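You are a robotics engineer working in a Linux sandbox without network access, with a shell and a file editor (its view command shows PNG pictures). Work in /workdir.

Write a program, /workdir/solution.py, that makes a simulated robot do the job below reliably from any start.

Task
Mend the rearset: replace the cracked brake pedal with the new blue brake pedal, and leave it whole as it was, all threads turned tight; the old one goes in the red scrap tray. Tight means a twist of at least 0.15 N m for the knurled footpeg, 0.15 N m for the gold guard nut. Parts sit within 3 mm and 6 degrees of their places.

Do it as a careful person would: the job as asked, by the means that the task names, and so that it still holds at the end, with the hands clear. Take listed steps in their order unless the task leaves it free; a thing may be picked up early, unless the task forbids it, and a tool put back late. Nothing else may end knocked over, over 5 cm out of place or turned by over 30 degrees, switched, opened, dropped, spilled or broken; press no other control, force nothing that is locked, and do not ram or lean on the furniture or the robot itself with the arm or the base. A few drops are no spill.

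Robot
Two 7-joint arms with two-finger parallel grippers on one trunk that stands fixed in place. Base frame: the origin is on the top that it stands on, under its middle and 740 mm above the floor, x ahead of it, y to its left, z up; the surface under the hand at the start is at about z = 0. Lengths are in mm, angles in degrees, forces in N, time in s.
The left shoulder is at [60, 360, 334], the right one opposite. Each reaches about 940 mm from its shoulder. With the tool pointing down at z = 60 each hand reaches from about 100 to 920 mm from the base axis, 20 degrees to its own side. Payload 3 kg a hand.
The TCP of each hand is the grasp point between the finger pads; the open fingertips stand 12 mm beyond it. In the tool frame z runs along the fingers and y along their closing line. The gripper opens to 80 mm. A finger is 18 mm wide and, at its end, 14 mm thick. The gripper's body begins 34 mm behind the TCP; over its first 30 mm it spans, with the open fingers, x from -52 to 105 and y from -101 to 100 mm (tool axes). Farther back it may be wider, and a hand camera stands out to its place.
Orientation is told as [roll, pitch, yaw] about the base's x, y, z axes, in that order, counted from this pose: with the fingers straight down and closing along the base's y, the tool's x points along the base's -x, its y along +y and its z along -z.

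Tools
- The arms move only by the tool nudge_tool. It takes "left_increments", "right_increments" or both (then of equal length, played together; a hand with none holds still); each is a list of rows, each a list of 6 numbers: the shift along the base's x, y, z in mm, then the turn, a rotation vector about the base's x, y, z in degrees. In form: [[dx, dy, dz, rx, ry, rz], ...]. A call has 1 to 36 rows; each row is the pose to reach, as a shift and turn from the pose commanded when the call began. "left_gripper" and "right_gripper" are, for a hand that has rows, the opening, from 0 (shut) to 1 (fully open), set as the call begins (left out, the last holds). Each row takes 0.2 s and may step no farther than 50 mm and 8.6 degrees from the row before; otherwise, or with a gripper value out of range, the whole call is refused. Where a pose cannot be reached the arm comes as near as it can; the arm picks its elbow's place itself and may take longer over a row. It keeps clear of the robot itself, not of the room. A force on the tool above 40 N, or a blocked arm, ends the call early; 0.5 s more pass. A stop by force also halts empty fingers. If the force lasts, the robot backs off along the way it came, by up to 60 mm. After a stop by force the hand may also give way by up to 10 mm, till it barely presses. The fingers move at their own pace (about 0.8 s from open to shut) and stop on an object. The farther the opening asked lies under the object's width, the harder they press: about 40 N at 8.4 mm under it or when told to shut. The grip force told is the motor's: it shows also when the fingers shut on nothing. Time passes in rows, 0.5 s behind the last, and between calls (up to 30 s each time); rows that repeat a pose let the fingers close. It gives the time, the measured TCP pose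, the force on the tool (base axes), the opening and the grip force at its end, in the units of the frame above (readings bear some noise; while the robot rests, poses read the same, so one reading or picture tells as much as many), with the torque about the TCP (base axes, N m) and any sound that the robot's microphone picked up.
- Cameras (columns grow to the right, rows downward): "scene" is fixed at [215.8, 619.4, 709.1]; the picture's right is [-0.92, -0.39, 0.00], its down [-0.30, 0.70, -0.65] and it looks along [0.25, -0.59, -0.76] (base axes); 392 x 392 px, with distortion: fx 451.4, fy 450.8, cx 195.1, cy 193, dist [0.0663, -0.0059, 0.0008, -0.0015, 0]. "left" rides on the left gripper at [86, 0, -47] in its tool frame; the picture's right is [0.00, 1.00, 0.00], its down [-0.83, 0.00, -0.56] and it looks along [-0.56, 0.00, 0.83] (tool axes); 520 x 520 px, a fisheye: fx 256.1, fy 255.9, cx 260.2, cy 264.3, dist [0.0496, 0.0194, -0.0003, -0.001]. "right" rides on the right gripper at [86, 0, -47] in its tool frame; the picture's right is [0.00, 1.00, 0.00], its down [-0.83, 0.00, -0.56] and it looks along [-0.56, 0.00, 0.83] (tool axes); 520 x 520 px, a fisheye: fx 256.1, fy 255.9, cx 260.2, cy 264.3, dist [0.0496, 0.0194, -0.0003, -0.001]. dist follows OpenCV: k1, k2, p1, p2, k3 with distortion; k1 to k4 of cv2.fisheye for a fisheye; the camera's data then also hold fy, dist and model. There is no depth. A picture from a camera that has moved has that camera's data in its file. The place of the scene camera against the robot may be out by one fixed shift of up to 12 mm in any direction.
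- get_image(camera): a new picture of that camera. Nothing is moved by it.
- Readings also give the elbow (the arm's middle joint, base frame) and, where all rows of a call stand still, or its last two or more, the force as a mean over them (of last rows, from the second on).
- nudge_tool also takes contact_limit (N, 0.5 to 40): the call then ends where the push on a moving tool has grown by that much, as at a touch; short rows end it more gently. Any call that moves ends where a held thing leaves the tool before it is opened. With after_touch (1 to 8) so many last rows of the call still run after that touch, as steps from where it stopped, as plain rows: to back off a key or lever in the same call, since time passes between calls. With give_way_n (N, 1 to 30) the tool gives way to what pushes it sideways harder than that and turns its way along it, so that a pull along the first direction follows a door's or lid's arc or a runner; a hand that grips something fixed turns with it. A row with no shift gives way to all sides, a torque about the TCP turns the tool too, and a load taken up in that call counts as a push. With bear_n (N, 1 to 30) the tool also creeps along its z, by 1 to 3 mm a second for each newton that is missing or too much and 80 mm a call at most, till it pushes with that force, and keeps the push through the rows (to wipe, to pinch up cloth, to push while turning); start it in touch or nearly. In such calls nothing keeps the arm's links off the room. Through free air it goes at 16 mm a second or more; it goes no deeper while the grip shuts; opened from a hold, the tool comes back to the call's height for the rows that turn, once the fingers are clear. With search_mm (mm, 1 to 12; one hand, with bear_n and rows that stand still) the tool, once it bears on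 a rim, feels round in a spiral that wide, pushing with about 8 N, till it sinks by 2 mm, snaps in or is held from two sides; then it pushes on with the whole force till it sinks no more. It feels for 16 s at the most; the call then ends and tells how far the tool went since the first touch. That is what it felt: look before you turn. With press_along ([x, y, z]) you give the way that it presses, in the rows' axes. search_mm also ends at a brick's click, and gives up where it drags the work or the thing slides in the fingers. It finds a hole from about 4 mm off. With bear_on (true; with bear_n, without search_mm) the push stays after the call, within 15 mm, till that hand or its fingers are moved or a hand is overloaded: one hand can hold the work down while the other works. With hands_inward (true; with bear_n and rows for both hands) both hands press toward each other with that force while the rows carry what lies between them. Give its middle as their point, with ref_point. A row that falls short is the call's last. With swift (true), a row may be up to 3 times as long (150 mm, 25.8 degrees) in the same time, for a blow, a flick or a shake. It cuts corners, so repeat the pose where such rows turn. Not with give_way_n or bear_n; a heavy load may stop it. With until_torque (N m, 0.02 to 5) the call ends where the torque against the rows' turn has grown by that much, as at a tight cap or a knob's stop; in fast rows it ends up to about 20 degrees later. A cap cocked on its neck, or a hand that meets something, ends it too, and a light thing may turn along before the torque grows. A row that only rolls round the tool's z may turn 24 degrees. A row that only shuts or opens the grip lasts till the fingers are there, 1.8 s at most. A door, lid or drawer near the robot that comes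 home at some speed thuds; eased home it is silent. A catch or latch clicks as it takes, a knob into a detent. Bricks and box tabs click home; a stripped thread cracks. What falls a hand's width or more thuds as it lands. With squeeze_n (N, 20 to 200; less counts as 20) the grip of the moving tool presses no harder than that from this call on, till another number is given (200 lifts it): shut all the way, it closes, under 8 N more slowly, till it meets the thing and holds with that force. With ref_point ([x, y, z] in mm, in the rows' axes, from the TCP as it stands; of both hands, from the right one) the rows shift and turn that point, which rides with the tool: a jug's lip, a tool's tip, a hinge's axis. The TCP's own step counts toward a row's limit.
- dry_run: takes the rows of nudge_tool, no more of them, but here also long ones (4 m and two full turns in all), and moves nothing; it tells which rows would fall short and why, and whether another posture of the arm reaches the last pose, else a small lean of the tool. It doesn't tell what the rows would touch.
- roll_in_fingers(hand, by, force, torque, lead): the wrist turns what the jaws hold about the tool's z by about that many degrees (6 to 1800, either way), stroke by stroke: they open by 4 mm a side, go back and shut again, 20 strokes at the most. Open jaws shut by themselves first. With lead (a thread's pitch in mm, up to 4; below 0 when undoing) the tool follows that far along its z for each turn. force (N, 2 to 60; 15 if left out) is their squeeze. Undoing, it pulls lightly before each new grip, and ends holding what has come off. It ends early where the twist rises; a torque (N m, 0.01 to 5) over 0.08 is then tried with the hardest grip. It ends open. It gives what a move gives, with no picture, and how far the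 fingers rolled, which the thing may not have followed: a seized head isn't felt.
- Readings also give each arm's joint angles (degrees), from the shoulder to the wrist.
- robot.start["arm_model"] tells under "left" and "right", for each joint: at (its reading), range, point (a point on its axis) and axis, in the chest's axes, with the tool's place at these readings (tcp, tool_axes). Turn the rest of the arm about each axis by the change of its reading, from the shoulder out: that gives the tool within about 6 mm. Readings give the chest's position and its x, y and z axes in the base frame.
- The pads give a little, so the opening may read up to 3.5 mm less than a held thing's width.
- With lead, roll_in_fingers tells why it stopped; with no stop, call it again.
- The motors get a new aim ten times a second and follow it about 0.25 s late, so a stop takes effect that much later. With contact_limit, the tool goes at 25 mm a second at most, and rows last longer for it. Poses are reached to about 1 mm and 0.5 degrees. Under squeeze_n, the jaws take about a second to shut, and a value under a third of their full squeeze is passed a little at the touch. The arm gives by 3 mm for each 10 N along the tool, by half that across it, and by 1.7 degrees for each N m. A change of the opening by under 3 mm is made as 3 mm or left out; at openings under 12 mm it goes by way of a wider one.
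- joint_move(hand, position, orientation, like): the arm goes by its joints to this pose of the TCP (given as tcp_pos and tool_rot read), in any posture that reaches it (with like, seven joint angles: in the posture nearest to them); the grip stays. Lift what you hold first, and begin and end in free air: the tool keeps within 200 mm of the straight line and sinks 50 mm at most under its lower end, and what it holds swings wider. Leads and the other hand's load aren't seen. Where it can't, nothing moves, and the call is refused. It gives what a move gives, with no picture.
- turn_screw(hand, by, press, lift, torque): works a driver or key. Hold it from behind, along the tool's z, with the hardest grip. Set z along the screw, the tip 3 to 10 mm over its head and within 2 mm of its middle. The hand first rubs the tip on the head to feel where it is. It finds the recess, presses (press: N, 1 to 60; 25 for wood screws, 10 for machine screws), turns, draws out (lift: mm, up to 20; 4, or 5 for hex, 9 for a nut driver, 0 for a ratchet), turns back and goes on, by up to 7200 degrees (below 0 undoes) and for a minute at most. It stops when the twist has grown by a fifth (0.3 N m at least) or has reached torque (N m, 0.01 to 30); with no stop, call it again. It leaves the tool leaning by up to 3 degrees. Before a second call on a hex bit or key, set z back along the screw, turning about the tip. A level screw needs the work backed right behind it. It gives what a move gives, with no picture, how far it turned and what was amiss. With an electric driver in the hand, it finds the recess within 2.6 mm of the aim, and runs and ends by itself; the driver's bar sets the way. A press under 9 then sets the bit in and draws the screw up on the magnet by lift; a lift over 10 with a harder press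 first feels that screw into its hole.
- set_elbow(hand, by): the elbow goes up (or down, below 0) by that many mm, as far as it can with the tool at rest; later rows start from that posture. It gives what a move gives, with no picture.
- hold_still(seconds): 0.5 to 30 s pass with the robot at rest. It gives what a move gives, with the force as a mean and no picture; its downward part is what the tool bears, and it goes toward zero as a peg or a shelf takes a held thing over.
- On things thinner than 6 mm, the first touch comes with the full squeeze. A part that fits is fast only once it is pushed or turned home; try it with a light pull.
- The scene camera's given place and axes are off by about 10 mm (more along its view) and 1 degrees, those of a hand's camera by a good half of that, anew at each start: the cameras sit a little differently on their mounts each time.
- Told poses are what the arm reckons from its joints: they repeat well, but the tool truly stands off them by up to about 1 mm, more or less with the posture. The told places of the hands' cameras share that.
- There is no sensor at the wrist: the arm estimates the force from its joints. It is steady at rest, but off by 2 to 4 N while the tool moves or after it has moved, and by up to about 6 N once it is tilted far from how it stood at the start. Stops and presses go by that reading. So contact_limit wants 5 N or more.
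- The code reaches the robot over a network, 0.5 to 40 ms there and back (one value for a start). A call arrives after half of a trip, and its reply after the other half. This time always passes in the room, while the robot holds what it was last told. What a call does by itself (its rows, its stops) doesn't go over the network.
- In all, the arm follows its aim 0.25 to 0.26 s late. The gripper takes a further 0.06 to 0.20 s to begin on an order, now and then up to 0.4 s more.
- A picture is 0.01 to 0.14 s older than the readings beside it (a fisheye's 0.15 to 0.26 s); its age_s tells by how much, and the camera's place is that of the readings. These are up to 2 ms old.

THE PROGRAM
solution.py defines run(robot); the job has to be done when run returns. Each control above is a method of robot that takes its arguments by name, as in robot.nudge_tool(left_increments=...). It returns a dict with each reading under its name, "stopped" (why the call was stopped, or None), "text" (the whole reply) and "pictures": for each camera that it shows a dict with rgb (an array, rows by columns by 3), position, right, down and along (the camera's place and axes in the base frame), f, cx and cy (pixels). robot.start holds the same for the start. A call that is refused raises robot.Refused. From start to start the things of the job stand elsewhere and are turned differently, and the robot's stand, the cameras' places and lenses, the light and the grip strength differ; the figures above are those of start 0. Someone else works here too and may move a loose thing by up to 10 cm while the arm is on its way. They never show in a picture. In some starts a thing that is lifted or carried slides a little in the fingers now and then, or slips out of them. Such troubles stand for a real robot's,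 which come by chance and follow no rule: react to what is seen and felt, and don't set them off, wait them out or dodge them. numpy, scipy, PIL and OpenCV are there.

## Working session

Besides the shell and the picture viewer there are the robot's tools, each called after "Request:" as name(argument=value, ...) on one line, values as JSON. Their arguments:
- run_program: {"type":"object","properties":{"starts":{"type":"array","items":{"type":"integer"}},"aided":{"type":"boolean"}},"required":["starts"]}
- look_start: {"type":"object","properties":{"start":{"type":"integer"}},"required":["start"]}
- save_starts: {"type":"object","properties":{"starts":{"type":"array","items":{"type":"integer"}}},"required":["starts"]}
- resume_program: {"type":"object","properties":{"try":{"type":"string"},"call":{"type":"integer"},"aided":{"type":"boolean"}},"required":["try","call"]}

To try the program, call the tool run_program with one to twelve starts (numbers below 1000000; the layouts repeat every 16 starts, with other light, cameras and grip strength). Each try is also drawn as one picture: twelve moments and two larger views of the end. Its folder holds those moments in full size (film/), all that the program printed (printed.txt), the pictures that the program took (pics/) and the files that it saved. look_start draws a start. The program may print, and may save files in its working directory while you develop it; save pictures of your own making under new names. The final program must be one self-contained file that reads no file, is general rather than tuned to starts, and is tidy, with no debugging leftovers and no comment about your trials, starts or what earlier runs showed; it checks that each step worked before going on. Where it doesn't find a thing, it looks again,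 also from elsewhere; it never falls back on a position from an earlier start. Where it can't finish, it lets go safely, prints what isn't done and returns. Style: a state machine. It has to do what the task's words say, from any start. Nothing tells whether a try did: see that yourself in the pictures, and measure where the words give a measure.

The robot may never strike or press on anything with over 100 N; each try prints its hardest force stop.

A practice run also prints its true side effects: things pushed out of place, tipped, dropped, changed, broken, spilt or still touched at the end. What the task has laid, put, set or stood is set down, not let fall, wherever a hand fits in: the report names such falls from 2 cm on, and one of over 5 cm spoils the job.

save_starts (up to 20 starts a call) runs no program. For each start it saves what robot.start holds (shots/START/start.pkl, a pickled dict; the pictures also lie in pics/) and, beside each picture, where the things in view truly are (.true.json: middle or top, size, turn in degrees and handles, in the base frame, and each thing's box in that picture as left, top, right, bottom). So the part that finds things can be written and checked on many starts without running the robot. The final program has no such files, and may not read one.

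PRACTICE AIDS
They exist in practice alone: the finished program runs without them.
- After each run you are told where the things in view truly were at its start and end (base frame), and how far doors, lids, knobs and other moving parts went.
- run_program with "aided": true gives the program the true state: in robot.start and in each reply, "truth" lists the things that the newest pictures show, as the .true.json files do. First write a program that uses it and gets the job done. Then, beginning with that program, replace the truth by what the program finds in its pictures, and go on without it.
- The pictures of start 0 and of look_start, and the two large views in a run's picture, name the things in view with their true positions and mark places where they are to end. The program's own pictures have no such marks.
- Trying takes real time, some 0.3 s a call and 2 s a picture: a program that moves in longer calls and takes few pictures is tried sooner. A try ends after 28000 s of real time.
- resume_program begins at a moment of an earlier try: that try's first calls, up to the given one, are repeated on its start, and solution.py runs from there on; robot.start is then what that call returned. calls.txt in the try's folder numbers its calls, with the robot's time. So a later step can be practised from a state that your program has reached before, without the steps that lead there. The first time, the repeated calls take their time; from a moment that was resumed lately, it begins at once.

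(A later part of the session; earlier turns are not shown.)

```bash
cd /workdir; cat src/a_geometry.py src/b_things.py
```

```text
"""Mend the rearset: swap the cracked brake pedal for the blue one.

The hand cameras are calibrated on the jig. Footpeg, nuts and heel guard are taken off and
parked on free table, the old pedal is laid in the scrap tray, and all is built up again
round the new pedal. The footpeg comes off first and goes on last, as it stands in the way
of a hand that turns the nuts.

Lengths are in mm, angles in degrees. The "hand frame" has its origin at the TCP and is
parallel to the base frame when the tool's roll, pitch and yaw are zero.
"""
import contextlib
import enum
import functools
import itertools
import math

import cv2
import numpy as np
from scipy.optimize import least_squares
from scipy.spatial.transform import Rotation


class Trouble(Exception):
    """A step did not go as it should."""


class OutOfReach(Trouble):
    """The hand has stopped short of its aim without touching anything."""


# ---------------------------------------------------------------------------- geometry

def first(items):
    return items[0]


def wrap(angle):
    return (angle + 180.0) % 360.0 - 180.0


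def ramp(value, zero, one):
    return np.clip((value - zero) / (one - zero), 0, 1)


class Pose:
    """A rigid transform."""

    def __init__(self, p, R):
        self.p, self.R = np.array(p, float), R

    @staticmethod
    def at(x=0.0, y=0.0, z=0.0, roll=0.0, pitch=0.0, yaw=0.0):
        return Pose([x, y, z], Rotation.from_euler("xyz", [roll, pitch, yaw], degrees=True).as_matrix())

    def __call__(self, points):
        return np.asarray(points, float) @ self.R.T + self.p

    def __mul__(self, other):
        return Pose(self(other.p), self.R @ other.R)

    def inverse(self):
        return Pose(-self.p @ self.R, self.R.T)

    def moved(self, step):
        """Shifted by step[:3] and turned about its own origin by the rotation vector step[3:]."""
        return Pose(self.p + step[:3], Rotation.from_rotvec(step[3:], degrees=True).as_matrix() @ self.R)

    def shifted(self, x=0.0, y=0.0, z=0.0):
        return Pose(self.p + [x, y, z], self.R)

    @property
    def angles(self):
        return Rotation.from_matrix(self.R).as_euler("xyz", degrees=True)

    @property
    def yaw(self):
        return math.degrees(math.atan2(self.R[1, 0], self.R[0, 0]))

    @property
    def tilt(self):
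        return math.degrees(math.acos(np.clip(self.R[2, 2], -1, 1)))


def headings(stance=Pose.at(), step=6):
    """The stance turned about the upright, all the way round."""
    return [Pose.at(yaw=yaw) * stance for yaw in range(0, 360, step)]


class Prism:
    """An upright prism; its outline runs anticlockwise round the circles (x, y, radius).

    colour names the class of pixels that it shows as (None: any edge will do). Shiny sides
    mirror what is round them, so only the rim of the face in view is trusted for fine work.
    """

    def __init__(self, circles, z0, z1, colour=None, shiny=False, step=1.5):
        self.z0, self.z1, self.colour, self.shiny, self.step = z0, z1, colour, shiny, step
        circles = np.array(circles, float)
        if len(circles) == 1:
            starts, ends = [0.0], [2 * math.pi]
        else:
            dx, dy, dr = (np.roll(circles, -1, 0) - circles).T
            ends = np.arctan2(dy, dx) - np.arccos(-dr / np.hypot(dx, dy))
            starts = np.roll(ends, 1)
            ends = starts + (ends - starts) % (2 * math.pi)
        arcs = []
        for (x, y, radius), start, end in zip(circles, starts, ends):
            t = np.linspace(start, end, 64)
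            arcs.append(np.c_[x + radius * np.cos(t), y + radius * np.sin(t)])
        line = np.vstack(arcs + [arcs[0][:1]])
        run = np.r_[0, np.cumsum(np.linalg.norm(np.diff(line, axis=0), axis=1))]
        t = np.linspace(0, run[-1], max(24, int(run[-1] / step)), endpoint=False)
        self.ring = np.c_[np.interp(t, run, line[:, 0]), np.interp(t, run, line[:, 1])]
        along = np.roll(self.ring, -1, 0) - np.roll(self.ring, 1, 0)
        self.along = np.c_[along / np.linalg.norm(along, axis=1)[:, None], np.zeros(len(t))]
        self.outward = np.cross(self.along, [0, 0, 1.0])

    def level(self, z):
        return np.c_[self.ring, np.full(len(self.ring), z)]

    def corners(self):
        return np.vstack([self.level(self.z0), self.level(self.z1)])

    def silhouette(self, eye, fine=False):
        """Points of the outline as seen from eye, with their tangents and outward normals."""
        up = np.array([0, 0, 1.0])
        facing = ((eye - self.level(0)) * self.outward).sum(1) > 0
        top, bottom = facing != (eye[2] > self.z1), facing != (eye[2] < self.z0)
        if fine and self.shiny and not self.z0 < eye[2] < self.z1:
            sight = self.level(self.z1) - eye
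            narrow = np.abs((sight * self.outward).sum(1) / sight[:, 2]) * (self.z1 - self.z0) < 0.4
            rim, none = ~facing | narrow, np.zeros_like(facing)
            top, bottom = (rim, none) if eye[2] > self.z1 else (none, rim)
            facing = none
        points = [self.level(self.z1)[top], self.level(self.z0)[bottom]]
        tangents = [self.along[top], self.along[bottom]]
        outward = [self.outward[top] + up, self.outward[bottom] - up]
        heights = np.arange(self.z0 + self.step, self.z1 - self.step / 2, self.step)
        for i in np.flatnonzero(facing != np.roll(facing, 1)):
            points.append(np.r_[self.ring[i], 0] + heights[:, None] * up)
            tangents.append(np.tile(up, (len(heights), 1)))
            outward.append(np.tile(self.outward[i], (len(heights), 1)))
        points, tangents, outward = np.vstack(points), np.vstack(tangents), np.vstack(outward)
        normals = np.cross(tangents, points - eye)
        normals *= (np.sign((normals * outward).sum(1)) / np.linalg.norm(normals, axis=1))[:, None]
        return points, tangents, normals


def disc(x, y, radius, z0, z1, colour=None, **kind):
    return Prism([(x, y, radius)], z0, z1, colour, **kind)


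def slab(x0, x1, y0, y1, z0, z1, colour=None, radius=2.0, **kind):
    corners = [(x1 - radius, y0 + radius), (x1 - radius, y1 - radius),
               (x0 + radius, y1 - radius), (x0 + radius, y0 + radius)]
    return Prism([(x, y, radius) for x, y in corners], z0, z1, colour, **kind)


def block_points(x0, x1, y0, y1, z, step=9.0):
    """A grid of points over a level rectangle."""
    xs = np.linspace(x0, x1, math.ceil(abs(x1 - x0) / step) + 1)
    ys = np.linspace(y0, y1, math.ceil(abs(y1 - y0) / step) + 1)
    return np.array([(x, y, z) for x in xs for y in ys])


def corners_of(prisms):
    return np.vstack([prism.corners()[::3] for prism in prisms])


# ---------------------------------------------------------------------------- the things
# The jig's frame: origin on the table under the pedal's pivot, x along the fitted pedal.

STUDS = ((-74.0, 46.0), (-24.0, 52.0))
PLATE = slab(-110.2, 110.2, -58.1, 102.1, 2.1, 5.9, "navy", step=4)
PLATE_BOLTS = [disc(x, y, 4.4, 10.9, 11.1, "steel") for x in (-99.3, 99.3) for y in (-47.15, 91.15)]
BRACKET_BOLTS = [disc(6.1, 66.1, 5.6, 34.4, 34.6, "steel"), disc(50.25, 75.1, 5.6, 34.4, 34.6, "steel")]
FITTED_NUTS = [disc(x, y, 11, 63.5, 72.9, "gold", step=2) for x, y in STUDS]
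JIG_BODY = [PLATE, *PLATE_BOLTS, slab(-92, 66, -20, 90, 0, 36), slab(-82, -16, -8, 100, 0, 55),
            disc(0, 0, 8, 0, 61), *(disc(x, y, 4, 0, 70) for x, y in STUDS)]
TRAY = [slab(-75, 75, -115, 115, 7, 30, "red", radius=14, step=4)]
TRAY_FLOOR = 4.0
TRAY_BODY = [slab(-75, 75, -115, 115, 0, TRAY_FLOOR), slab(-75, -65, -115, 115, 0, 30), slab(65, 75, -115, 115, 0, 30),
             slab(-75, 75, -115, -105, 0, 30), slab(-75, 75, 105, 115, 0, 30)]
ROBOT_BODY = [disc(0, 0, 62, 0, 900, step=8), *(disc(60, y, 78, 0, 420, step=8) for y in (-360, 360)),
              *(Prism([(60, y, 80), (88, y + 85, 20), (-80, y + 85, 20), (-80, y - 85, 20), (88, y - 85, 20)], 0, 100)
                for y in (-360, 360))]

PALM = np.vstack([block_points(-32, 32, -104, 104, 34), block_points(-105, 0, -28, 28, 32),
                  block_points(0, 52, -50, 50, 50)])
WRIST = np.vstack([disc(0, 0, 65, 0, 0, step=15).level(150), disc(88, 0, 80, 0, 0, step=15).level(170)])
JAW_ROOM, TURNING_ROOM = 18.0, 12.0
LEANS = (0, 15, -20, 42, 30, 50)


def finger_points(opening):
    """Points under the fingers, in the hand frame."""
    return np.vstack([block_points(-9, 9, side * opening / 2, side * (opening / 2 + out), z, step=4)
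                      for side in (1, -1) for out, z in ((14, -12), (45, 10))])


class Grip:
    """The hand's pose in a part's frame, what the shut jaws read, and the stance that the part is set down in."""

    def __init__(self, hand, width, stance=Pose.at(), cost=0):
        self.hand, self.width, self.stance, self.cost = hand, width, stance, cost
        self.fingers = finger_points(width + JAW_ROOM)


def all_round(x, y, z, width):
    return [Grip(Pose.at(x, y, z, yaw=yaw), width) for yaw in range(0, 360, 15)]


class Part:
    """A loose part. Its frame has the origin on its underside, below the place to grip.

    shape: what the cameras look for; rests: shape and stances for each way that it can lie, upright first.
    body: what the hand keeps clear of; gap: the room that it wants round it on the table.
    grips: those that serve on the jig; pinches: where else it can be held, to shift it or to stand it up.
    tipping: the tilt from which it falls back on its foot.
    cell: the grain at which it is looked for.
    seat: its place in the jig's frame; entry: the height of its underside where it meets its stud.
    hover: by how much the hand stays above the grip on the seated part, to turn clear of its neighbours.
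    probes: the offsets (x, y, yaw) at which it is offered to its studs.
    place: "jig", "table", "tray", "hand", "lost", or "astray" where it is found but has to be put straight.
    """
    pitch, thread, hover = 0.0, 0.0, 0.0
    gap, cell, tipping = 60.0, 2.5, 12.0
    probes = [(0, 0, 0), (0, 0, 0)]

    def __init__(self, name, seat):
        self.name, self.seat = name, seat
        self.pose, self.place, self.known_grips = None, "jig", {}
        self.corners = corners_of(self.body)
        self.height = self.corners[:, 2].max()

    def handles(self):
        """The places where the part, as it lies, can be held."""
        return self.pose(np.unique([pinch.hand.p * [1, 1, 0] for pinch in self.pinches], axis=0))

    def crowds(self, other):
        apart = self.pose(self.corners)[:, None, :2] - other.pose(other.corners)[:, :2]
        return np.linalg.norm(apart, axis=2).min() < 0.6 * self.gap

    def lowest(self, pose):
        return pose(self.corners)[:, 2].min()

    def resting(self, pose):
        """The stance that has the attitude of pose."""
        return Pose([0, 0, pose.p[2] - self.lowest(pose)], pose.R)

    def settled(self, planned, met):
        """The hand's pose once the jaws have shut; their grooves centre what is round."""
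        return Pose([*planned.p[:2], met.p[2]], met.R)

    def grips_at(self, pose):
        """The grips that get the part on from pose, and those that only shift it."""
        attitude = tuple(pose.R[2].round(2))
        if attitude not in self.known_grips:
            self.known_grips[attitude] = self.pinch_grips(pose)
        raising, shifting = self.known_grips[attitude]
        return (self.grips, raising) if pose.tilt < 30 else (raising, shifting)

    def pinch_grips(self, pose):
        """All ways to pinch the part at pose: those by which it can be stood up, and the others."""
        raising, shifting = [], []
        for pinch, lean, back in itertools.product(self.pinches, LEANS, (0, 7)):
            x, y, z = (pose * pinch.hand).R[:, 1]
            roll, yaw = math.degrees(math.atan2(z, math.hypot(x, y))), math.degrees(math.atan2(-x, y))
            if abs(roll) > 32:
                continue
            hand = Pose.at(*pose(pinch.hand.p), roll=roll, yaw=yaw) * Pose.at(pitch=lean)
            hand = pose.inverse() * hand.shifted(z=max(back, self.lowest(pose) + 1.5 - hand(pinch.fingers)[:, 2].min()))
            ahead, _, up = hand.inverse()(self.corners).T
            off_the_pads = np.abs(hand.inverse()(pinch.hand.p)).max() > 8.5
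            if off_the_pads or up[np.abs(ahead + 25) < 85].max() > 32:
                continue
            stance, cost = self.best_stance(hand, finger_points(pinch.width)), pinch.cost + 8 * abs(roll) + 25 * back
            if self.gains(pose, stance):
                raising.append(Grip(hand, pinch.width, stance, cost + 8 * (abs(lean) if pose.tilt < 30 else 0) + 2 * stance.tilt))
            else:
                shifting.append(Grip(hand, pinch.width, self.resting(pose), cost + 8 * abs(lean)))
        return raising, shifting

    def gains(self, pose, stance):
        """Whether the part, taken at pose and let go in stance, is the better for it."""
        return stance.tilt < min(self.tipping, pose.tilt + 1)

    def best_stance(self, held, fingers):
        """The most upright stance in which a leaning hand, at held in the part's frame, can set the part down."""
        upright = math.degrees(math.atan2(-held.R[2, 0], held.R[2, 2]))
        for lean in np.linspace(np.clip(upright, -50, 60), 0, 30):
            hand = Pose.at(pitch=lean)
            pose = hand * held.inverse()
            floor = min(self.lowest(pose), hand(fingers)[:, 2].min())
            if hand(PALM)[:, 2].min() > floor + 6:
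                break
        return Pose([0, 0, pose.p[2] - floor], pose.R)


class Footpeg(Part):
    shape = [disc(0, 0, 12.5, 72.8, 78.6, "black")]
    rests = [(shape, [Pose.at()]),
             ([disc(0, 0, 12.3, 0, 71.5, "grey", step=2)] + shape, headings(Pose.at(z=12.3, pitch=90)))]
    body, gap, cell = [disc(0, 0, 12.5, 0, 80)], 160.0, 2.0
    grips, tipping = all_round(0, 0, 56, 23.0), 2.5
    pinches = [pinch for z in (66, 52, 36, 20) for pinch in all_round(0, 0, z, 23.0)]
    entry, pitch, thread, torque = 61.0, 1.5, 7.0, 0.3


class Nut(Part):
    shape = [disc(0, 0, 11, 4.5, 13.9, "gold"), disc(0, 0, 8.25, 0.3, 4.5, "gold")]
    rests = [(shape, [Pose.at()]), (shape, headings(Pose.at(z=10.8, pitch=90), 10)), (shape, [Pose.at(z=14, pitch=180)])]
    body, cell = [disc(0, 0, 11, 4.5, 14.5), disc(0, 0, 8.25, 0, 4.5)], 1.5
    grips, tipping = all_round(0, 0, 13.5, 20.5), 28.0
    pinches = all_round(0, 0, 8, 20.5) + all_round(0, 0, 12, 20.5)
    entry, pitch, thread, torque, hover = 70.0, 1.0, 6.2, 0.25, 3.0

    def gains(self, pose, stance):
        """One that is upside down is first laid on its side."""
        return super().gains(pose, stance) or (pose.tilt > 150 and stance.tilt < 112)


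class Guard(Part):
    outline = [(-11.7, 46.4, 16.8), (-11.9, -1.5, 11.7), (12.2, -3.5, 11.7), (40.8, 51.0, 13.1)]
    shape = [Prism(outline, 0, 4.5, "grey", shiny=True),
             disc(-10, 43, 3.4, 4.4, 4.5, step=0.5), disc(40, 49, 3.4, 4.4, 4.5, step=0.5)]
    rests = [(shape, headings()), (shape, headings(Pose.at(z=19.8, roll=-166)))]
    body, tipping = [Prism(outline, 0, 5), slab(-16, 16, -6, 6, 5, 19)], 76.0
    grips = [Grip(Pose.at(z=19, yaw=yaw), 11.3) for yaw in (0, 180)]
    pinches = (grips + [Grip(Pose.at(z=19, yaw=yaw), 11.3, cost=200) for yaw in (-28, 28, 152, 208)]
               + [Grip(Pose.at(1, 5, 2, yaw=yaw), 58.0, cost=300) for yaw in (78.5, 258.5)])
    entry, probes = 70.0, [(0, 0, 0), (0.8, 0, 0), (-0.8, 0, 0), (0, 0.8, 0), (0, -0.8, 0)]

    def settled(self, planned, met):
        """The pads square up its flat fin."""
        square = 180 * round(planned.yaw / 180)
        return Pose.at(met.p[0], 0, met.p[2], *met.angles[:2], square) if abs(planned.yaw - square) < 45 else met


def pedal_shape(colour):
    knee, toe = (60.3, -15.9, 7.4), (123.0, -7.7, 8.7)
    return [Prism([(-46, 6, 8.9), (0, 0, 13.1)], 0, 12, colour, shiny=True),
            Prism([(0, 0, 15.0), knee], 0, 12, colour, shiny=True),
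            Prism([knee, toe], 0, 12, colour, shiny=True),
            disc(0, 0, 14.8, 0, 14.3, colour, shiny=True),
            disc(*toe[:2], 6.8, 12, 45.4, colour, shiny=True),
            disc(-46, 6, 3.4, 11.9, 12, step=0.5)]


class Pedal(Part):
    body, gap = pedal_shape(None)[:5], 100.0
    grips = [Grip(Pose.at(z=14, yaw=yaw), 29.3) for yaw in (-8, 172)]
    pinches = grips + all_round(123.0, -7.7, 36, 14.7)
    entry, probes = 48.0, [(0, 0, 0), (0, 0, 1.2), (0, 0, -1.2), (0, 0, 0)]

    def __init__(self, name, colour):
        super().__init__(name, Pose.at(z=31))
        self.shape = pedal_shape(colour)
        sides = [Pose.at(), Pose.at(roll=90, pitch=-7.9), Pose.at(roll=-90, pitch=6.5)]
        self.rests = [(self.shape, headings(self.resting(side))) for side in sides]
```

```bash
cd /workdir; cat src/c_vision.py src/d_arm.py src/e_bench.py
```

```text
# ---------------------------------------------------------------------------- seeing

def camera_pose(picture):
    left, _, right = np.linalg.svd(np.array([picture["right"], picture["down"], picture["along"]], float).T)
    return Pose(picture["position"], left @ right)


class View:
    """A fisheye picture, its colours taken relative to the green of the table."""

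    def __init__(self, picture, mount):
        self.told = camera_pose(picture)
        self.camera = self.told * mount
        self.focal = np.array([picture["f"], picture["fy"]])
        self.centre = np.array([picture["cx"], picture["cy"]])
        self.lens = picture["dist"]
        image = cv2.GaussianBlur(np.asarray(picture["rgb"], np.float32), (0, 0), 0.7)
        r, g, b = image.transpose(2, 0, 1)
        green = (2 * g - r - b > 0.22 * g) & (g > 0.98 * np.maximum(r, b)) & (np.minimum(r, b) > 0.6 * g) & (g > 50)
        table = np.median(image[green], 0) if green.sum() > 2000 else [112, 135, 115]
        self.image = image / np.float32(table)
        r, g, b = self.image.transpose(2, 0, 1)
        light = (r + g + b + 0.05) / 3
        u, v = (r - g) / (3 * light), (b - g) / (3 * light)
        self.classes = {
            "table": ramp(u + v, 0.07, 0.04) * ramp(np.abs(u - v), 0.09, 0.06) * ramp(light, 0.3, 0.4),
            "gold": ramp(v, 0.02, -0.18) * ramp(u, 0.0, 0.06),
            "blue": ramp(v - u, 0.14, 0.42),
            "navy": ramp(v, 0.02, 0.10) * ramp(u, 0.12, 0.07) * ramp(light, 0.95, 0.75),
            "grey": ramp(u + v, 0.02, 0.09) * ramp(np.abs(u - v), 0.12, 0.08) * ramp(light, 0.5, 0.7),
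            "red": ramp(u, 0.10, 0.30) * ramp(v, -0.1, -0.05),
            "rust": ramp(u, 0.08, 0.18) * ramp(u, 0.52, 0.38) * ramp(v, -0.1, -0.05),
            "black": ramp(light, 0.75, 0.45) * ramp(np.abs(u - v), 0.2, 0.12),
            "steel": ramp(light, 0.4, 0.9),
        }

    def stretch(self, angle):
        return 1 + sum(k * angle ** (2 * i + 2) for i, k in enumerate(self.lens))

    def project(self, points, camera=None):
        camera = camera or self.camera
        q = (np.asarray(points, float) - camera.p) @ camera.R
        off = np.hypot(q[..., 0], q[..., 1]) + 1e-9
        angle = np.arctan2(off, q[..., 2])
        return q[..., :2] * (angle * self.stretch(angle) / off)[..., None] * self.focal + self.centre

    def shows(self, pixels, rim=4):
        size = np.array(self.image.shape[1::-1]) - 1
        return (((pixels > rim) & (pixels < size - rim)).all(-1)
                & (np.linalg.norm(pixels - self.centre, axis=-1) < 1.14 * self.focal[0] - rim))

    @staticmethod
    def sample(image, pixels):
        pixels = pixels.astype(np.float32)
        return cv2.remap(image, pixels[..., 0], pixels[..., 1], cv2.INTER_LINEAR)

    def ignore(self, prisms, pose):
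        """Wipes a known thing from the class maps."""
        for prism in prisms:
            if prism.colour:
                hull = cv2.convexHull(np.int32(np.rint(self.project(pose(prism.corners())))))
                cv2.fillConvexPoly(self.classes[prism.colour], hull, 0)
                cv2.polylines(self.classes[prism.colour], [hull], True, 0, thickness=9)

    def from_above(self, colour, xs, ys, z):
        """The class map on a level grid: rows along y, columns along x."""
        x, y = np.meshgrid(xs, ys)
        pixels = self.project(np.stack([x, y, np.full(x.shape, z)], -1))
        return self.sample(self.classes[colour], pixels) * self.shows(pixels)

    def edges(self, prisms, pose, reach, fine):
        """Looks for the outline within reach pixels of where pose puts it.

        Returns the model's points, the normals in the picture, the pixels found, and how many
        points were in view.
        """
        eye = pose.inverse()(self.camera.p)
        hulls = [cv2.convexHull(np.float32(self.project(pose(prism.corners())))) for prism in prisms]
        found, in_view = [(np.zeros((0, 3)), np.zeros((0, 2)), np.zeros((0, 2)))], 0
        for prism in prisms:
            points, tangents, outward = prism.silhouette(eye, fine)
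            if not len(points) or not (fine or prism.colour):
                continue
            pixels = self.project(pose(points))
            along = self.project(pose(points + 0.1 * tangents)) - pixels
            normals = np.c_[along[:, 1], -along[:, 0]] / (np.linalg.norm(along, axis=1)[:, None] + 1e-9)
            normals *= np.sign((normals * (self.project(pose(points + 0.1 * outward)) - pixels)).sum(1))[:, None]
            good = self.shows(pixels)
            for other, hull in zip(prisms, hulls):
                if other is not prism and prism.colour and other.colour == prism.colour:
                    good &= [cv2.pointPolygonTest(hull, pixel, True) < 0.5 for pixel in pixels.tolist()]
            in_view += good.sum()
            if prism.colour:
                offsets = np.arange(-reach - 3, reach + 3.1, 0.5)
                profile = self.sample(self.classes[prism.colour], pixels[:, None] + offsets[:, None] * normals[:, None])
                windows = np.lib.stride_tricks.sliding_window_view(profile, 13, axis=1)
                fall = windows[..., :6].mean(2) - windows[..., 7:].mean(2)
                best = (fall * (1 - 0.15 * np.abs(offsets[6:-6]) / reach)).argmax(1)
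                pixels = pixels + offsets[6:-6][best, None] * normals
                good &= fall[np.arange(len(best)), best] > 0.4
            offsets = np.arange(-3, 3.1, 0.5)
            for _ in range(3):
                profile = self.sample(self.image, pixels[:, None] + offsets[:, None] * normals[:, None])
                contrast = profile[:, 1:4].mean(1) - profile[:, -4:-1].mean(1)
                fall = np.einsum("ijk,ik->ij", profile[:, :-1] - profile[:, 1:], contrast)
                weights = np.maximum(fall, 0) ** 2 * np.hanning(14)[1:-1]
                pixels = pixels + (weights @ (offsets[:-1] + 0.25) / (weights.sum(1) + 1e-12))[:, None] * normals
            good &= self.shows(pixels) & (np.linalg.norm(contrast, axis=1) > 0.15)
            found.append((points[good], normals[good], pixels[good]))
        return (*(np.concatenate(column) for column in zip(*found)), in_view)

    def misfit(self, edges, pose, camera=None):
        points, normals, pixels, _ = edges
        return ((pixels - self.project(pose(points), camera)) * normals).sum(1)


LEVEL = (0, 1, 5)


def fit(views, prisms, pose, free=LEVEL, reaches=(12, 7, 4, 2, 2, 2)):
    """Fits the free ones of x, y, z and the three turns. Returns the pose and the share of outline that agrees."""
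    def step(values):
        full = np.zeros(6)
        full[list(free)] = values
        return pose.moved(full)

    def misfits(values):
        trial = step(values)
        return np.concatenate([view.misfit(found, trial) for view, found in zip(views, edges)] + [0.1 * values])

    for reach in reaches:
        edges = [view.edges(prisms, pose, reach, fine=reach <= 2) for view in views]
        result = least_squares(misfits, np.zeros(len(free)), loss="cauchy", f_scale=max(0.4, reach / 5))
        pose = step(result.x)
    agreeing = (np.abs(result.fun[:-len(free)]) < 1.0).sum()
    return pose, agreeing / max(20, sum(found[3] for found in edges))


def match(views, prisms, stances, centre, radius, cell=2.5, allowed=None):
    """Slides the prisms, in each stance, over the pictures as seen from above. Returns the best score and its pose."""
    groups = {}
    for prism in prisms:
        if prism.colour:
            groups.setdefault(prism.colour, []).append(prism)
    half = int(max(np.linalg.norm(prism.corners(), axis=1).max() for prism in prisms) / cell) + 5
    count = int(radius / cell)
    offsets = np.arange(-count - half, count + half + 1) * cell
    x, y = np.meshgrid(centre[0] + offsets[half:-half], centre[1] + offsets[half:-half])
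    barred = np.zeros(x.shape, bool) if allowed is None else ~allowed(np.stack([x, y], -1))

    @functools.cache
    def seen(colour, z):
        return sum(view.from_above(colour, centre[0] + offsets, centre[1] + offsets, z) for view in views) / len(views)

    best_pose, best_score = None, -np.inf
    for stance in stances:
        score = 0
        for colour, group in groups.items():
            inside = np.zeros((2 * half + 1,) * 2, np.uint8)
            for prism in group:
                corners = np.rint(stance(prism.corners())[:, :2] / cell + half).astype(np.int32)
                cv2.fillConvexPoly(inside, cv2.convexHull(corners), 1)
            around = cv2.dilate(inside, np.ones((7, 7), np.uint8)) - inside
            template = (inside / inside.sum() - around / around.sum()).astype(np.float32)
            top = max(stance(group[0].level(z))[:, 2].mean() for z in (group[0].z0, group[0].z1))
            score = score + cv2.matchTemplate(seen(colour, round(top)), template, cv2.TM_CCORR) / len(groups)
        score[barred] = -1
        i = np.unravel_index(score.argmax(), score.shape)
        if score[i] > best_score:
            best_pose, best_score = stance.shifted(x[i], y[i]), score[i]
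    return best_score, best_pose


def find(view, prisms, stances, centre, radius, cell):
    """The pose of a thing that stands on the table within radius of centre, or None."""
    score, pose = match([view], prisms, stances, centre, radius, cell)
    if score < 0.3:
        return None
    pose, agreement = fit([view], prisms, pose, LEVEL if len(stances) > 1 else LEVEL[:2])
    return pose if agreement > 0.3 else None


def recognise(views, part, centre, bench):
    """The pose of a part near centre, however it lies and on whatever it lies; None if it isn't there."""
    highest = min(66, bench.heights[bench.cells(block_points(-60, 60, -60, 60, 0) + centre)].max())
    found = []
    for shape, stances in part.rests:
        levels = [match(views, shape, [stance.shifted(z=z) for stance in stances], centre, 60, part.cell)
                  for z in np.arange(0, highest + 1, 6)]
        for (score, pose), flat in ((levels[0], True), (max(levels, key=first), False)):
            pose, agreement = fit(views, shape, pose, LEVEL if flat else range(6))
            under = bench.heights[bench.cells(pose(part.corners))]
            borne = np.median(under) == 0 if flat else -3 < part.lowest(pose) < under.max() + 6
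            if score > 0.45 and agreement > 0.3 and borne:
                found.append((score + agreement + 0.15 * flat, pose))
    return max(found, key=first)[1] if found else None


def calibrate(views, mount, jig):
    """Fits the camera's true place on its hand and the jig's pose to pictures of the whole rearset."""
    def unpack(values):
        return mount * Pose.at(*values[:6]), jig.moved(np.r_[values[6:8], 0, 0, 0, values[8]])

    def misfits(values):
        trial_mount, trial_jig = unpack(values)
        return np.concatenate([view.misfit(found, trial_jig, view.told * trial_mount)
                               for view, found in zip(views, edges)] + [0.1 * values])

    for reach in (25, 16, 10, 6, 3, 2, 2):
        prisms = [PLATE] + FITTED_NUTS + (PLATE_BOLTS + BRACKET_BOLTS if reach < 8 else [])
        edges = [view.edges(prisms, jig, reach, fine=False) for view in views]
        result = least_squares(misfits, np.zeros(9), loss="cauchy", f_scale=max(0.4, reach / 5))
        mount, jig = unpack(result.x)
        for view in views:
            view.camera = view.told * mount
    return mount, jig, (np.abs(result.fun) < 1.0).sum() / max(1, sum(found[3] for found in edges))


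# ---------------------------------------------------------------------------- moving

class Arm:
    """One arm with its gripper and camera.

    here and all aims are (x, y, z, roll, pitch, yaw), with a yaw that runs on past half a
    turn as the wrist does. Twist is the yaw counted from the middle of the wrist's range.
    """
    NEAR, FAR, KEEP_OFF, HIGH = 328.0, 770.0, 215.0, 430.0
    TWIST, STROKE = 145.0, 220.0
    PULL = 6.0  # by how much the hand draws at a part to see whether it is off its thread

    def __init__(self, robot, name):
        self.robot, self.name, self.side = robot, name, 1 if name == "left" else -1
        self.shoulder, self.other_shoulder = np.array([[60.0, 360.0 * self.side], [60.0, -360.0 * self.side]])
        self.mount, self.jig, self.resting, self.pace = Pose.at(), None, False, 40.0
        self.here = self.opening = self.joints = None
        self.read(robot.start)

    def read(self, reply):
        position, angles = reply[f"{self.name}_tcp_pos"], reply[f"{self.name}_tool_rot"]
        self.joints, self.opening = reply[f"{self.name}_joint angles"], reply[f"{self.name}_opening"]
        rough = self.polar(position)[1] + self.side * self.joints[6]
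        self.here = np.r_[position, angles[:2], rough + wrap(angles[2] - rough)]
        return reply

    @property
    def pose(self):
        return Pose.at(*self.here)

    def polar(self, point):
        x, y = point[0] - self.shoulder[0], point[1] - self.shoulder[1]
        return math.hypot(x, y), math.degrees(math.atan2(y, x))

    def apart(self, point):
        return np.linalg.norm(point[:2] - self.other_shoulder)

    def mid_yaw(self, point):
        return self.polar(point)[1] - 45 * self.side

    def twist(self, pose):
        return wrap(pose.yaw - self.mid_yaw(pose.p))

    def twisted(self, point, twist):
        """The pose of an upright hand at point."""
        return Pose.at(*point, yaw=self.mid_yaw(point) + twist)

    def aim(self, pose):
        return np.r_[pose.p, pose.angles[:2], self.mid_yaw(pose.p) + self.twist(pose)]

    def strain(self, pose):
        """How hard pose is to reach: 0 with ease, infinite where it can't be."""
        wrist = pose([0, 0, 200])
        radius, twist = self.polar(wrist)[0], abs(self.twist(pose))
        apart = min(self.apart(wrist), self.apart(pose.p) + 85)
        if not self.NEAR <= radius <= self.FAR or twist > self.TWIST or apart < self.KEEP_OFF:
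            return math.inf
        pointing_back = max(0, radius - self.polar(pose.p)[0])
        return 4 * max(0, 360 - radius, radius - 720, 270 - apart) + max(0, twist - 100) + pointing_back

    def palm_points(self, pose):
        """Points under the hand. Where it leans, the wrist, which juts out towards the shoulder, comes low as well."""
        if pose.tilt < 20:
            return PALM
        x, y, _ = pose.inverse()([*self.shoulder, 0])
        return np.vstack([PALM, Pose.at(yaw=math.degrees(math.atan2(y, x)))(WRIST)])

    def ceiling(self, point):
        """How high the hand gets above point before the arm is stretched or meets the other shoulder."""
        stretched = 89 + math.sqrt(max(0, 805 ** 2 - self.polar(point)[0] ** 2))
        return min(self.HIGH, max(250, stretched), 180 + 4 * max(0, self.apart(point) - 270))

    def capped(self, aim):
        return np.r_[aim[:2], min(aim[2], self.ceiling(aim)), aim[3:]]

    def within_reach(self, pose):
        """The nearest pose that an upright hand can take."""
        place = pose.p[:2]
        for centre, near, far in ((self.other_shoulder, self.KEEP_OFF + 10, 2000), (self.shoulder, self.NEAR + 5, self.FAR)):
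            radius = np.linalg.norm(place - centre)
            place = centre + (place - centre) * np.clip(radius, near, far) / radius
        return self.twisted([*place, pose.p[2]], np.clip(self.twist(pose), -self.TWIST, self.TWIST))

    def route(self, start, end, step=40.0, turn=7.5):
        """Aims from start to end, on an arc round the shoulder."""
        a, b = np.r_[self.polar(start), start[2:]], np.r_[self.polar(end), end[2:]]
        length = math.hypot(b[0] - a[0], math.radians(b[1] - a[1]) * max(a[0], b[0]), b[2] - a[2])
        count = max(1, math.ceil(length / step), math.ceil(np.abs(b[3:] - a[3:]).sum() / turn))
        aims = np.linspace(a, b, count + 1)[1:]
        bearing = np.radians(aims[:, 1])
        aims[:, :2] = self.shoulder + aims[:, :1] * np.c_[np.cos(bearing), np.sin(bearing)]
        return aims

    def through(self, stations, step):
        return np.vstack([self.route(a, b, step) for a, b in zip([self.here, *stations], stations)])

    def rows(self, aims):
        """Rows count from the measured pose, so each call also takes out the error left by the last."""
        origin, poses = self.pose, [Pose.at(*aim) for aim in aims]
        return {f"{self.name}_increments": [
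            np.r_[pose.p - origin.p, Rotation.from_matrix(pose.R @ origin.R.T).as_rotvec(degrees=True)].tolist()
            for pose in poses]}

    def play(self, aims, **options):
        self.resting = False
        return self.read(self.robot.nudge_tool(**self.rows(aims), **options))["stopped"]

    def play_freely(self, aims):
        """An arm that has once run into something goes slowly from then on."""
        stop = self.play([*aims, aims[-1]])
        if stop:
            self.pace = 10.0 if "force" in stop else self.pace
            raise Trouble(f"the {self.name} arm {stop.split(';')[0]}")
        if np.linalg.norm(self.here - aims[-1]) > 15:
            raise OutOfReach(f"the {self.name} arm can't reach its aim")

    def go(self, aim, step=math.inf):
        """A level or upright move through free air, kept under the arm's ceiling."""
        step = min(step, self.pace)
        for _ in range(3):
            level = self.route(self.at_height(aim[2]), aim, step)
            aims = self.through([self.capped(each) for each in level], step + 2)
            for row in range(0, len(aims), 22):
                self.play_freely(aims[row:row + 22])
            if np.linalg.norm(self.here - aims[-1]) < 2.5:
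                return
        raise OutOfReach(f"the {self.name} arm falls short of its aim")

    def at_height(self, z):
        return np.r_[self.here[:2], z, self.here[3:]]

    def feel(self, aim, step, limit=6.0):
        """A slow move that ends at a touch. Tells whether there was one."""
        return bool(self.play(self.route(self.here, aim, max(step, abs(aim[2] - self.here[2]) / 33)),
                              contact_limit=limit))

    def lower(self, pose, near, beyond, limit=6.0):
        """Feels its way down: briskly to near above pose, then slowly to beyond under it."""
        return (self.feel(self.aim(pose.shifted(z=near)), 4.0, limit=9.0)
                or self.feel(self.aim(pose.shifted(z=-beyond)), 1.1, limit))

    def feel_for_hole(self):
        """Circles with a light push. Tells whether what is held now sits over a stud."""
        return "held from two sides" in (self.play([self.here] * 5, bear_n=14, search_mm=4) or "")

    def jaws(self, opening):
        if abs(opening - self.opening) > 1.5:
            self.play([self.here], squeeze_n=200, **{f"{self.name}_gripper": min(1.0, opening / 80)})

    def stroke_start(self, point, way):
        """Where a stroke begins that does a thread up (way 1) or undoes it (-1)."""
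        return self.twisted(point, way * self.STROKE / 2)

    def wind_back(self, pose):
        aim = self.aim(pose)
        self.play_freely(self.route(self.here, np.r_[self.here[:5], aim[5]], turn=16))
        self.go(aim)

    def undo(self):
        """Undoes what is held by one stroke, then draws at it. Tells whether it came up."""
        start, end = self.here, self.here + [0, 0, 0, 0, 0, self.STROKE]
        drawn = [end + [0, 0, share * self.PULL, 0, 0, 0] for share in (0, 0.5, 1, 1)]
        self.play_freely([*self.route(start, end, turn=12), *drawn])
        return self.here[2] > start[2] + 0.6 * self.PULL

    def roll(self, angle, pitch, **options):
        """Rolls what is between the jaws through one stroke. Returns why it stopped, and the turns made."""
        reply = self.read(self.robot.roll_in_fingers(hand=self.name, by=angle, force=35,
                                                     lead=math.copysign(pitch, angle), **options))
        return reply["stopped"] or "", abs(reply.get("fingers rolled", 0)) / 360

    def pause(self, seconds=0.5):
        self.read(self.robot.hold_still(seconds=seconds))

    def look(self):
        self.pause()
        return View(self.robot.get_image(camera=self.name)["pictures"][self.name], self.mount)

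    def untangle(self):
        """Brings the arm back to its usual posture, should the upper arm have rolled over."""
        if abs(self.joints[2]) > 95:
            self.rest()
            bearing = self.polar(self.here)[1]
            like = [-self.side * bearing, -15, 0, 120, 0, 75, self.side * (self.here[5] - bearing)]
            self.read(self.robot.joint_move(hand=self.name, position=self.here[:3].tolist(),
                                            orientation=[0, 0, wrap(self.here[5])], like=like))

    def rest(self):
        """Up, and out to the arm's own side."""
        if not self.resting:
            self.go(self.at_height(self.HIGH))
            self.go(self.aim(Pose.at(430, 620 * self.side, self.HIGH, yaw=35 * self.side)))
            self.resting = True


# ---------------------------------------------------------------------------- planning

class Bench:
    """A map of the heights on the table. Bodies are pairs of prisms and their pose."""
    CELL = 5.0
    XS, YS = np.arange(-100, 900, CELL), np.arange(-850, 850, CELL)
    MARGINS = (5, 15, 25)

    def __init__(self, views, bodies):
        """What is neither green nor a known body is taken to rise steeply from its near edge.

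        Wide things may overhang the green at their sides, and shiny rims mirror it, so both get a margin.
        """
        bare = self.paint(bodies, 15) > 0
        for view in views:
            bare |= view.from_above("table", self.XS, self.YS, 0) > 0.6
        unknown = cv2.morphologyEx(np.uint8(~bare), cv2.MORPH_OPEN, np.ones((3, 3), np.uint8))
        inward = cv2.distanceTransform(unknown, cv2.DIST_L2, 5) * self.CELL
        onward = np.zeros(unknown.shape)
        for column in range(unknown.shape[1]):
            onward[:, column] = (onward[:, column - 1] + self.CELL) * unknown[:, column]
        large = self.grown(np.uint8(inward > 25), 25)
        wide = cv2.morphologyEx(unknown, cv2.MORPH_OPEN, self.sideways(100))
        depth = np.maximum.reduce([inward, onward * large, cv2.dilate(onward * wide, self.sideways(40))])
        self.clutter = np.clip(2 * depth, 22 * cv2.dilate(large, self.sideways(45)), 280)
        self.heights = self.padded = self.room = None

    def cells(self, points):
        index = np.rint((np.asarray(points)[..., :2] - [self.XS[0], self.YS[0]]) / self.CELL).astype(int)
        return np.clip(index[..., 1], 0, len(self.YS) - 1), np.clip(index[..., 0], 0, len(self.XS) - 1)

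    def sideways(self, reach):
        return np.ones((2 * round(reach / self.CELL) + 1, 1), np.uint8)

    def grown(self, heights, margin):
        size = 2 * round(margin / self.CELL) + 1
        return cv2.dilate(heights, cv2.getStructuringElement(cv2.MORPH_ELLIPSE, (size, size)))

    def paint(self, bodies, margin=0):
        heights = np.zeros((len(self.YS), len(self.XS)))
        solids = [pose(prism.corners()) for prisms, pose in bodies for prism in prisms]
        for corners in sorted(solids, key=lambda solid: solid[:, 2].max()):
            rows, columns = self.cells(corners)
            cv2.fillConvexPoly(heights, cv2.convexHull(np.int32(np.c_[columns, rows])), corners[:, 2].max() + 2)
        return self.grown(heights, margin)

    def set(self, bodies):
        self.heights = np.maximum(self.clutter, self.paint(bodies))
        self.padded = [self.grown(self.heights, margin) for margin in self.MARGINS]
        self.room = cv2.distanceTransform(np.uint8(self.heights == 0), cv2.DIST_L2, 5) * self.CELL

    def rise_needed(self, points, level=0):
        """By how much the points have to go up to be clear of everything."""
        return (self.padded[level][self.cells(points)] - points[:, 2]).max()

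    def crowding(self, point):
        """The mean height of what stands within a hand's span of point."""
        return np.minimum(self.heights[self.cells(block_points(-100, 100, -100, 100, 0) + point)], 100).mean()

    def squeeze(self, points):
        """How tight a place the points are in: 0 with room all round, much more where they may touch."""
        rises = [self.rise_needed(points, level) for level in range(len(self.MARGINS))]
        return 300 + 20 * rises[0] if rises[0] > 0 else 60 * sum(rise > 0 for rise in rises)
```

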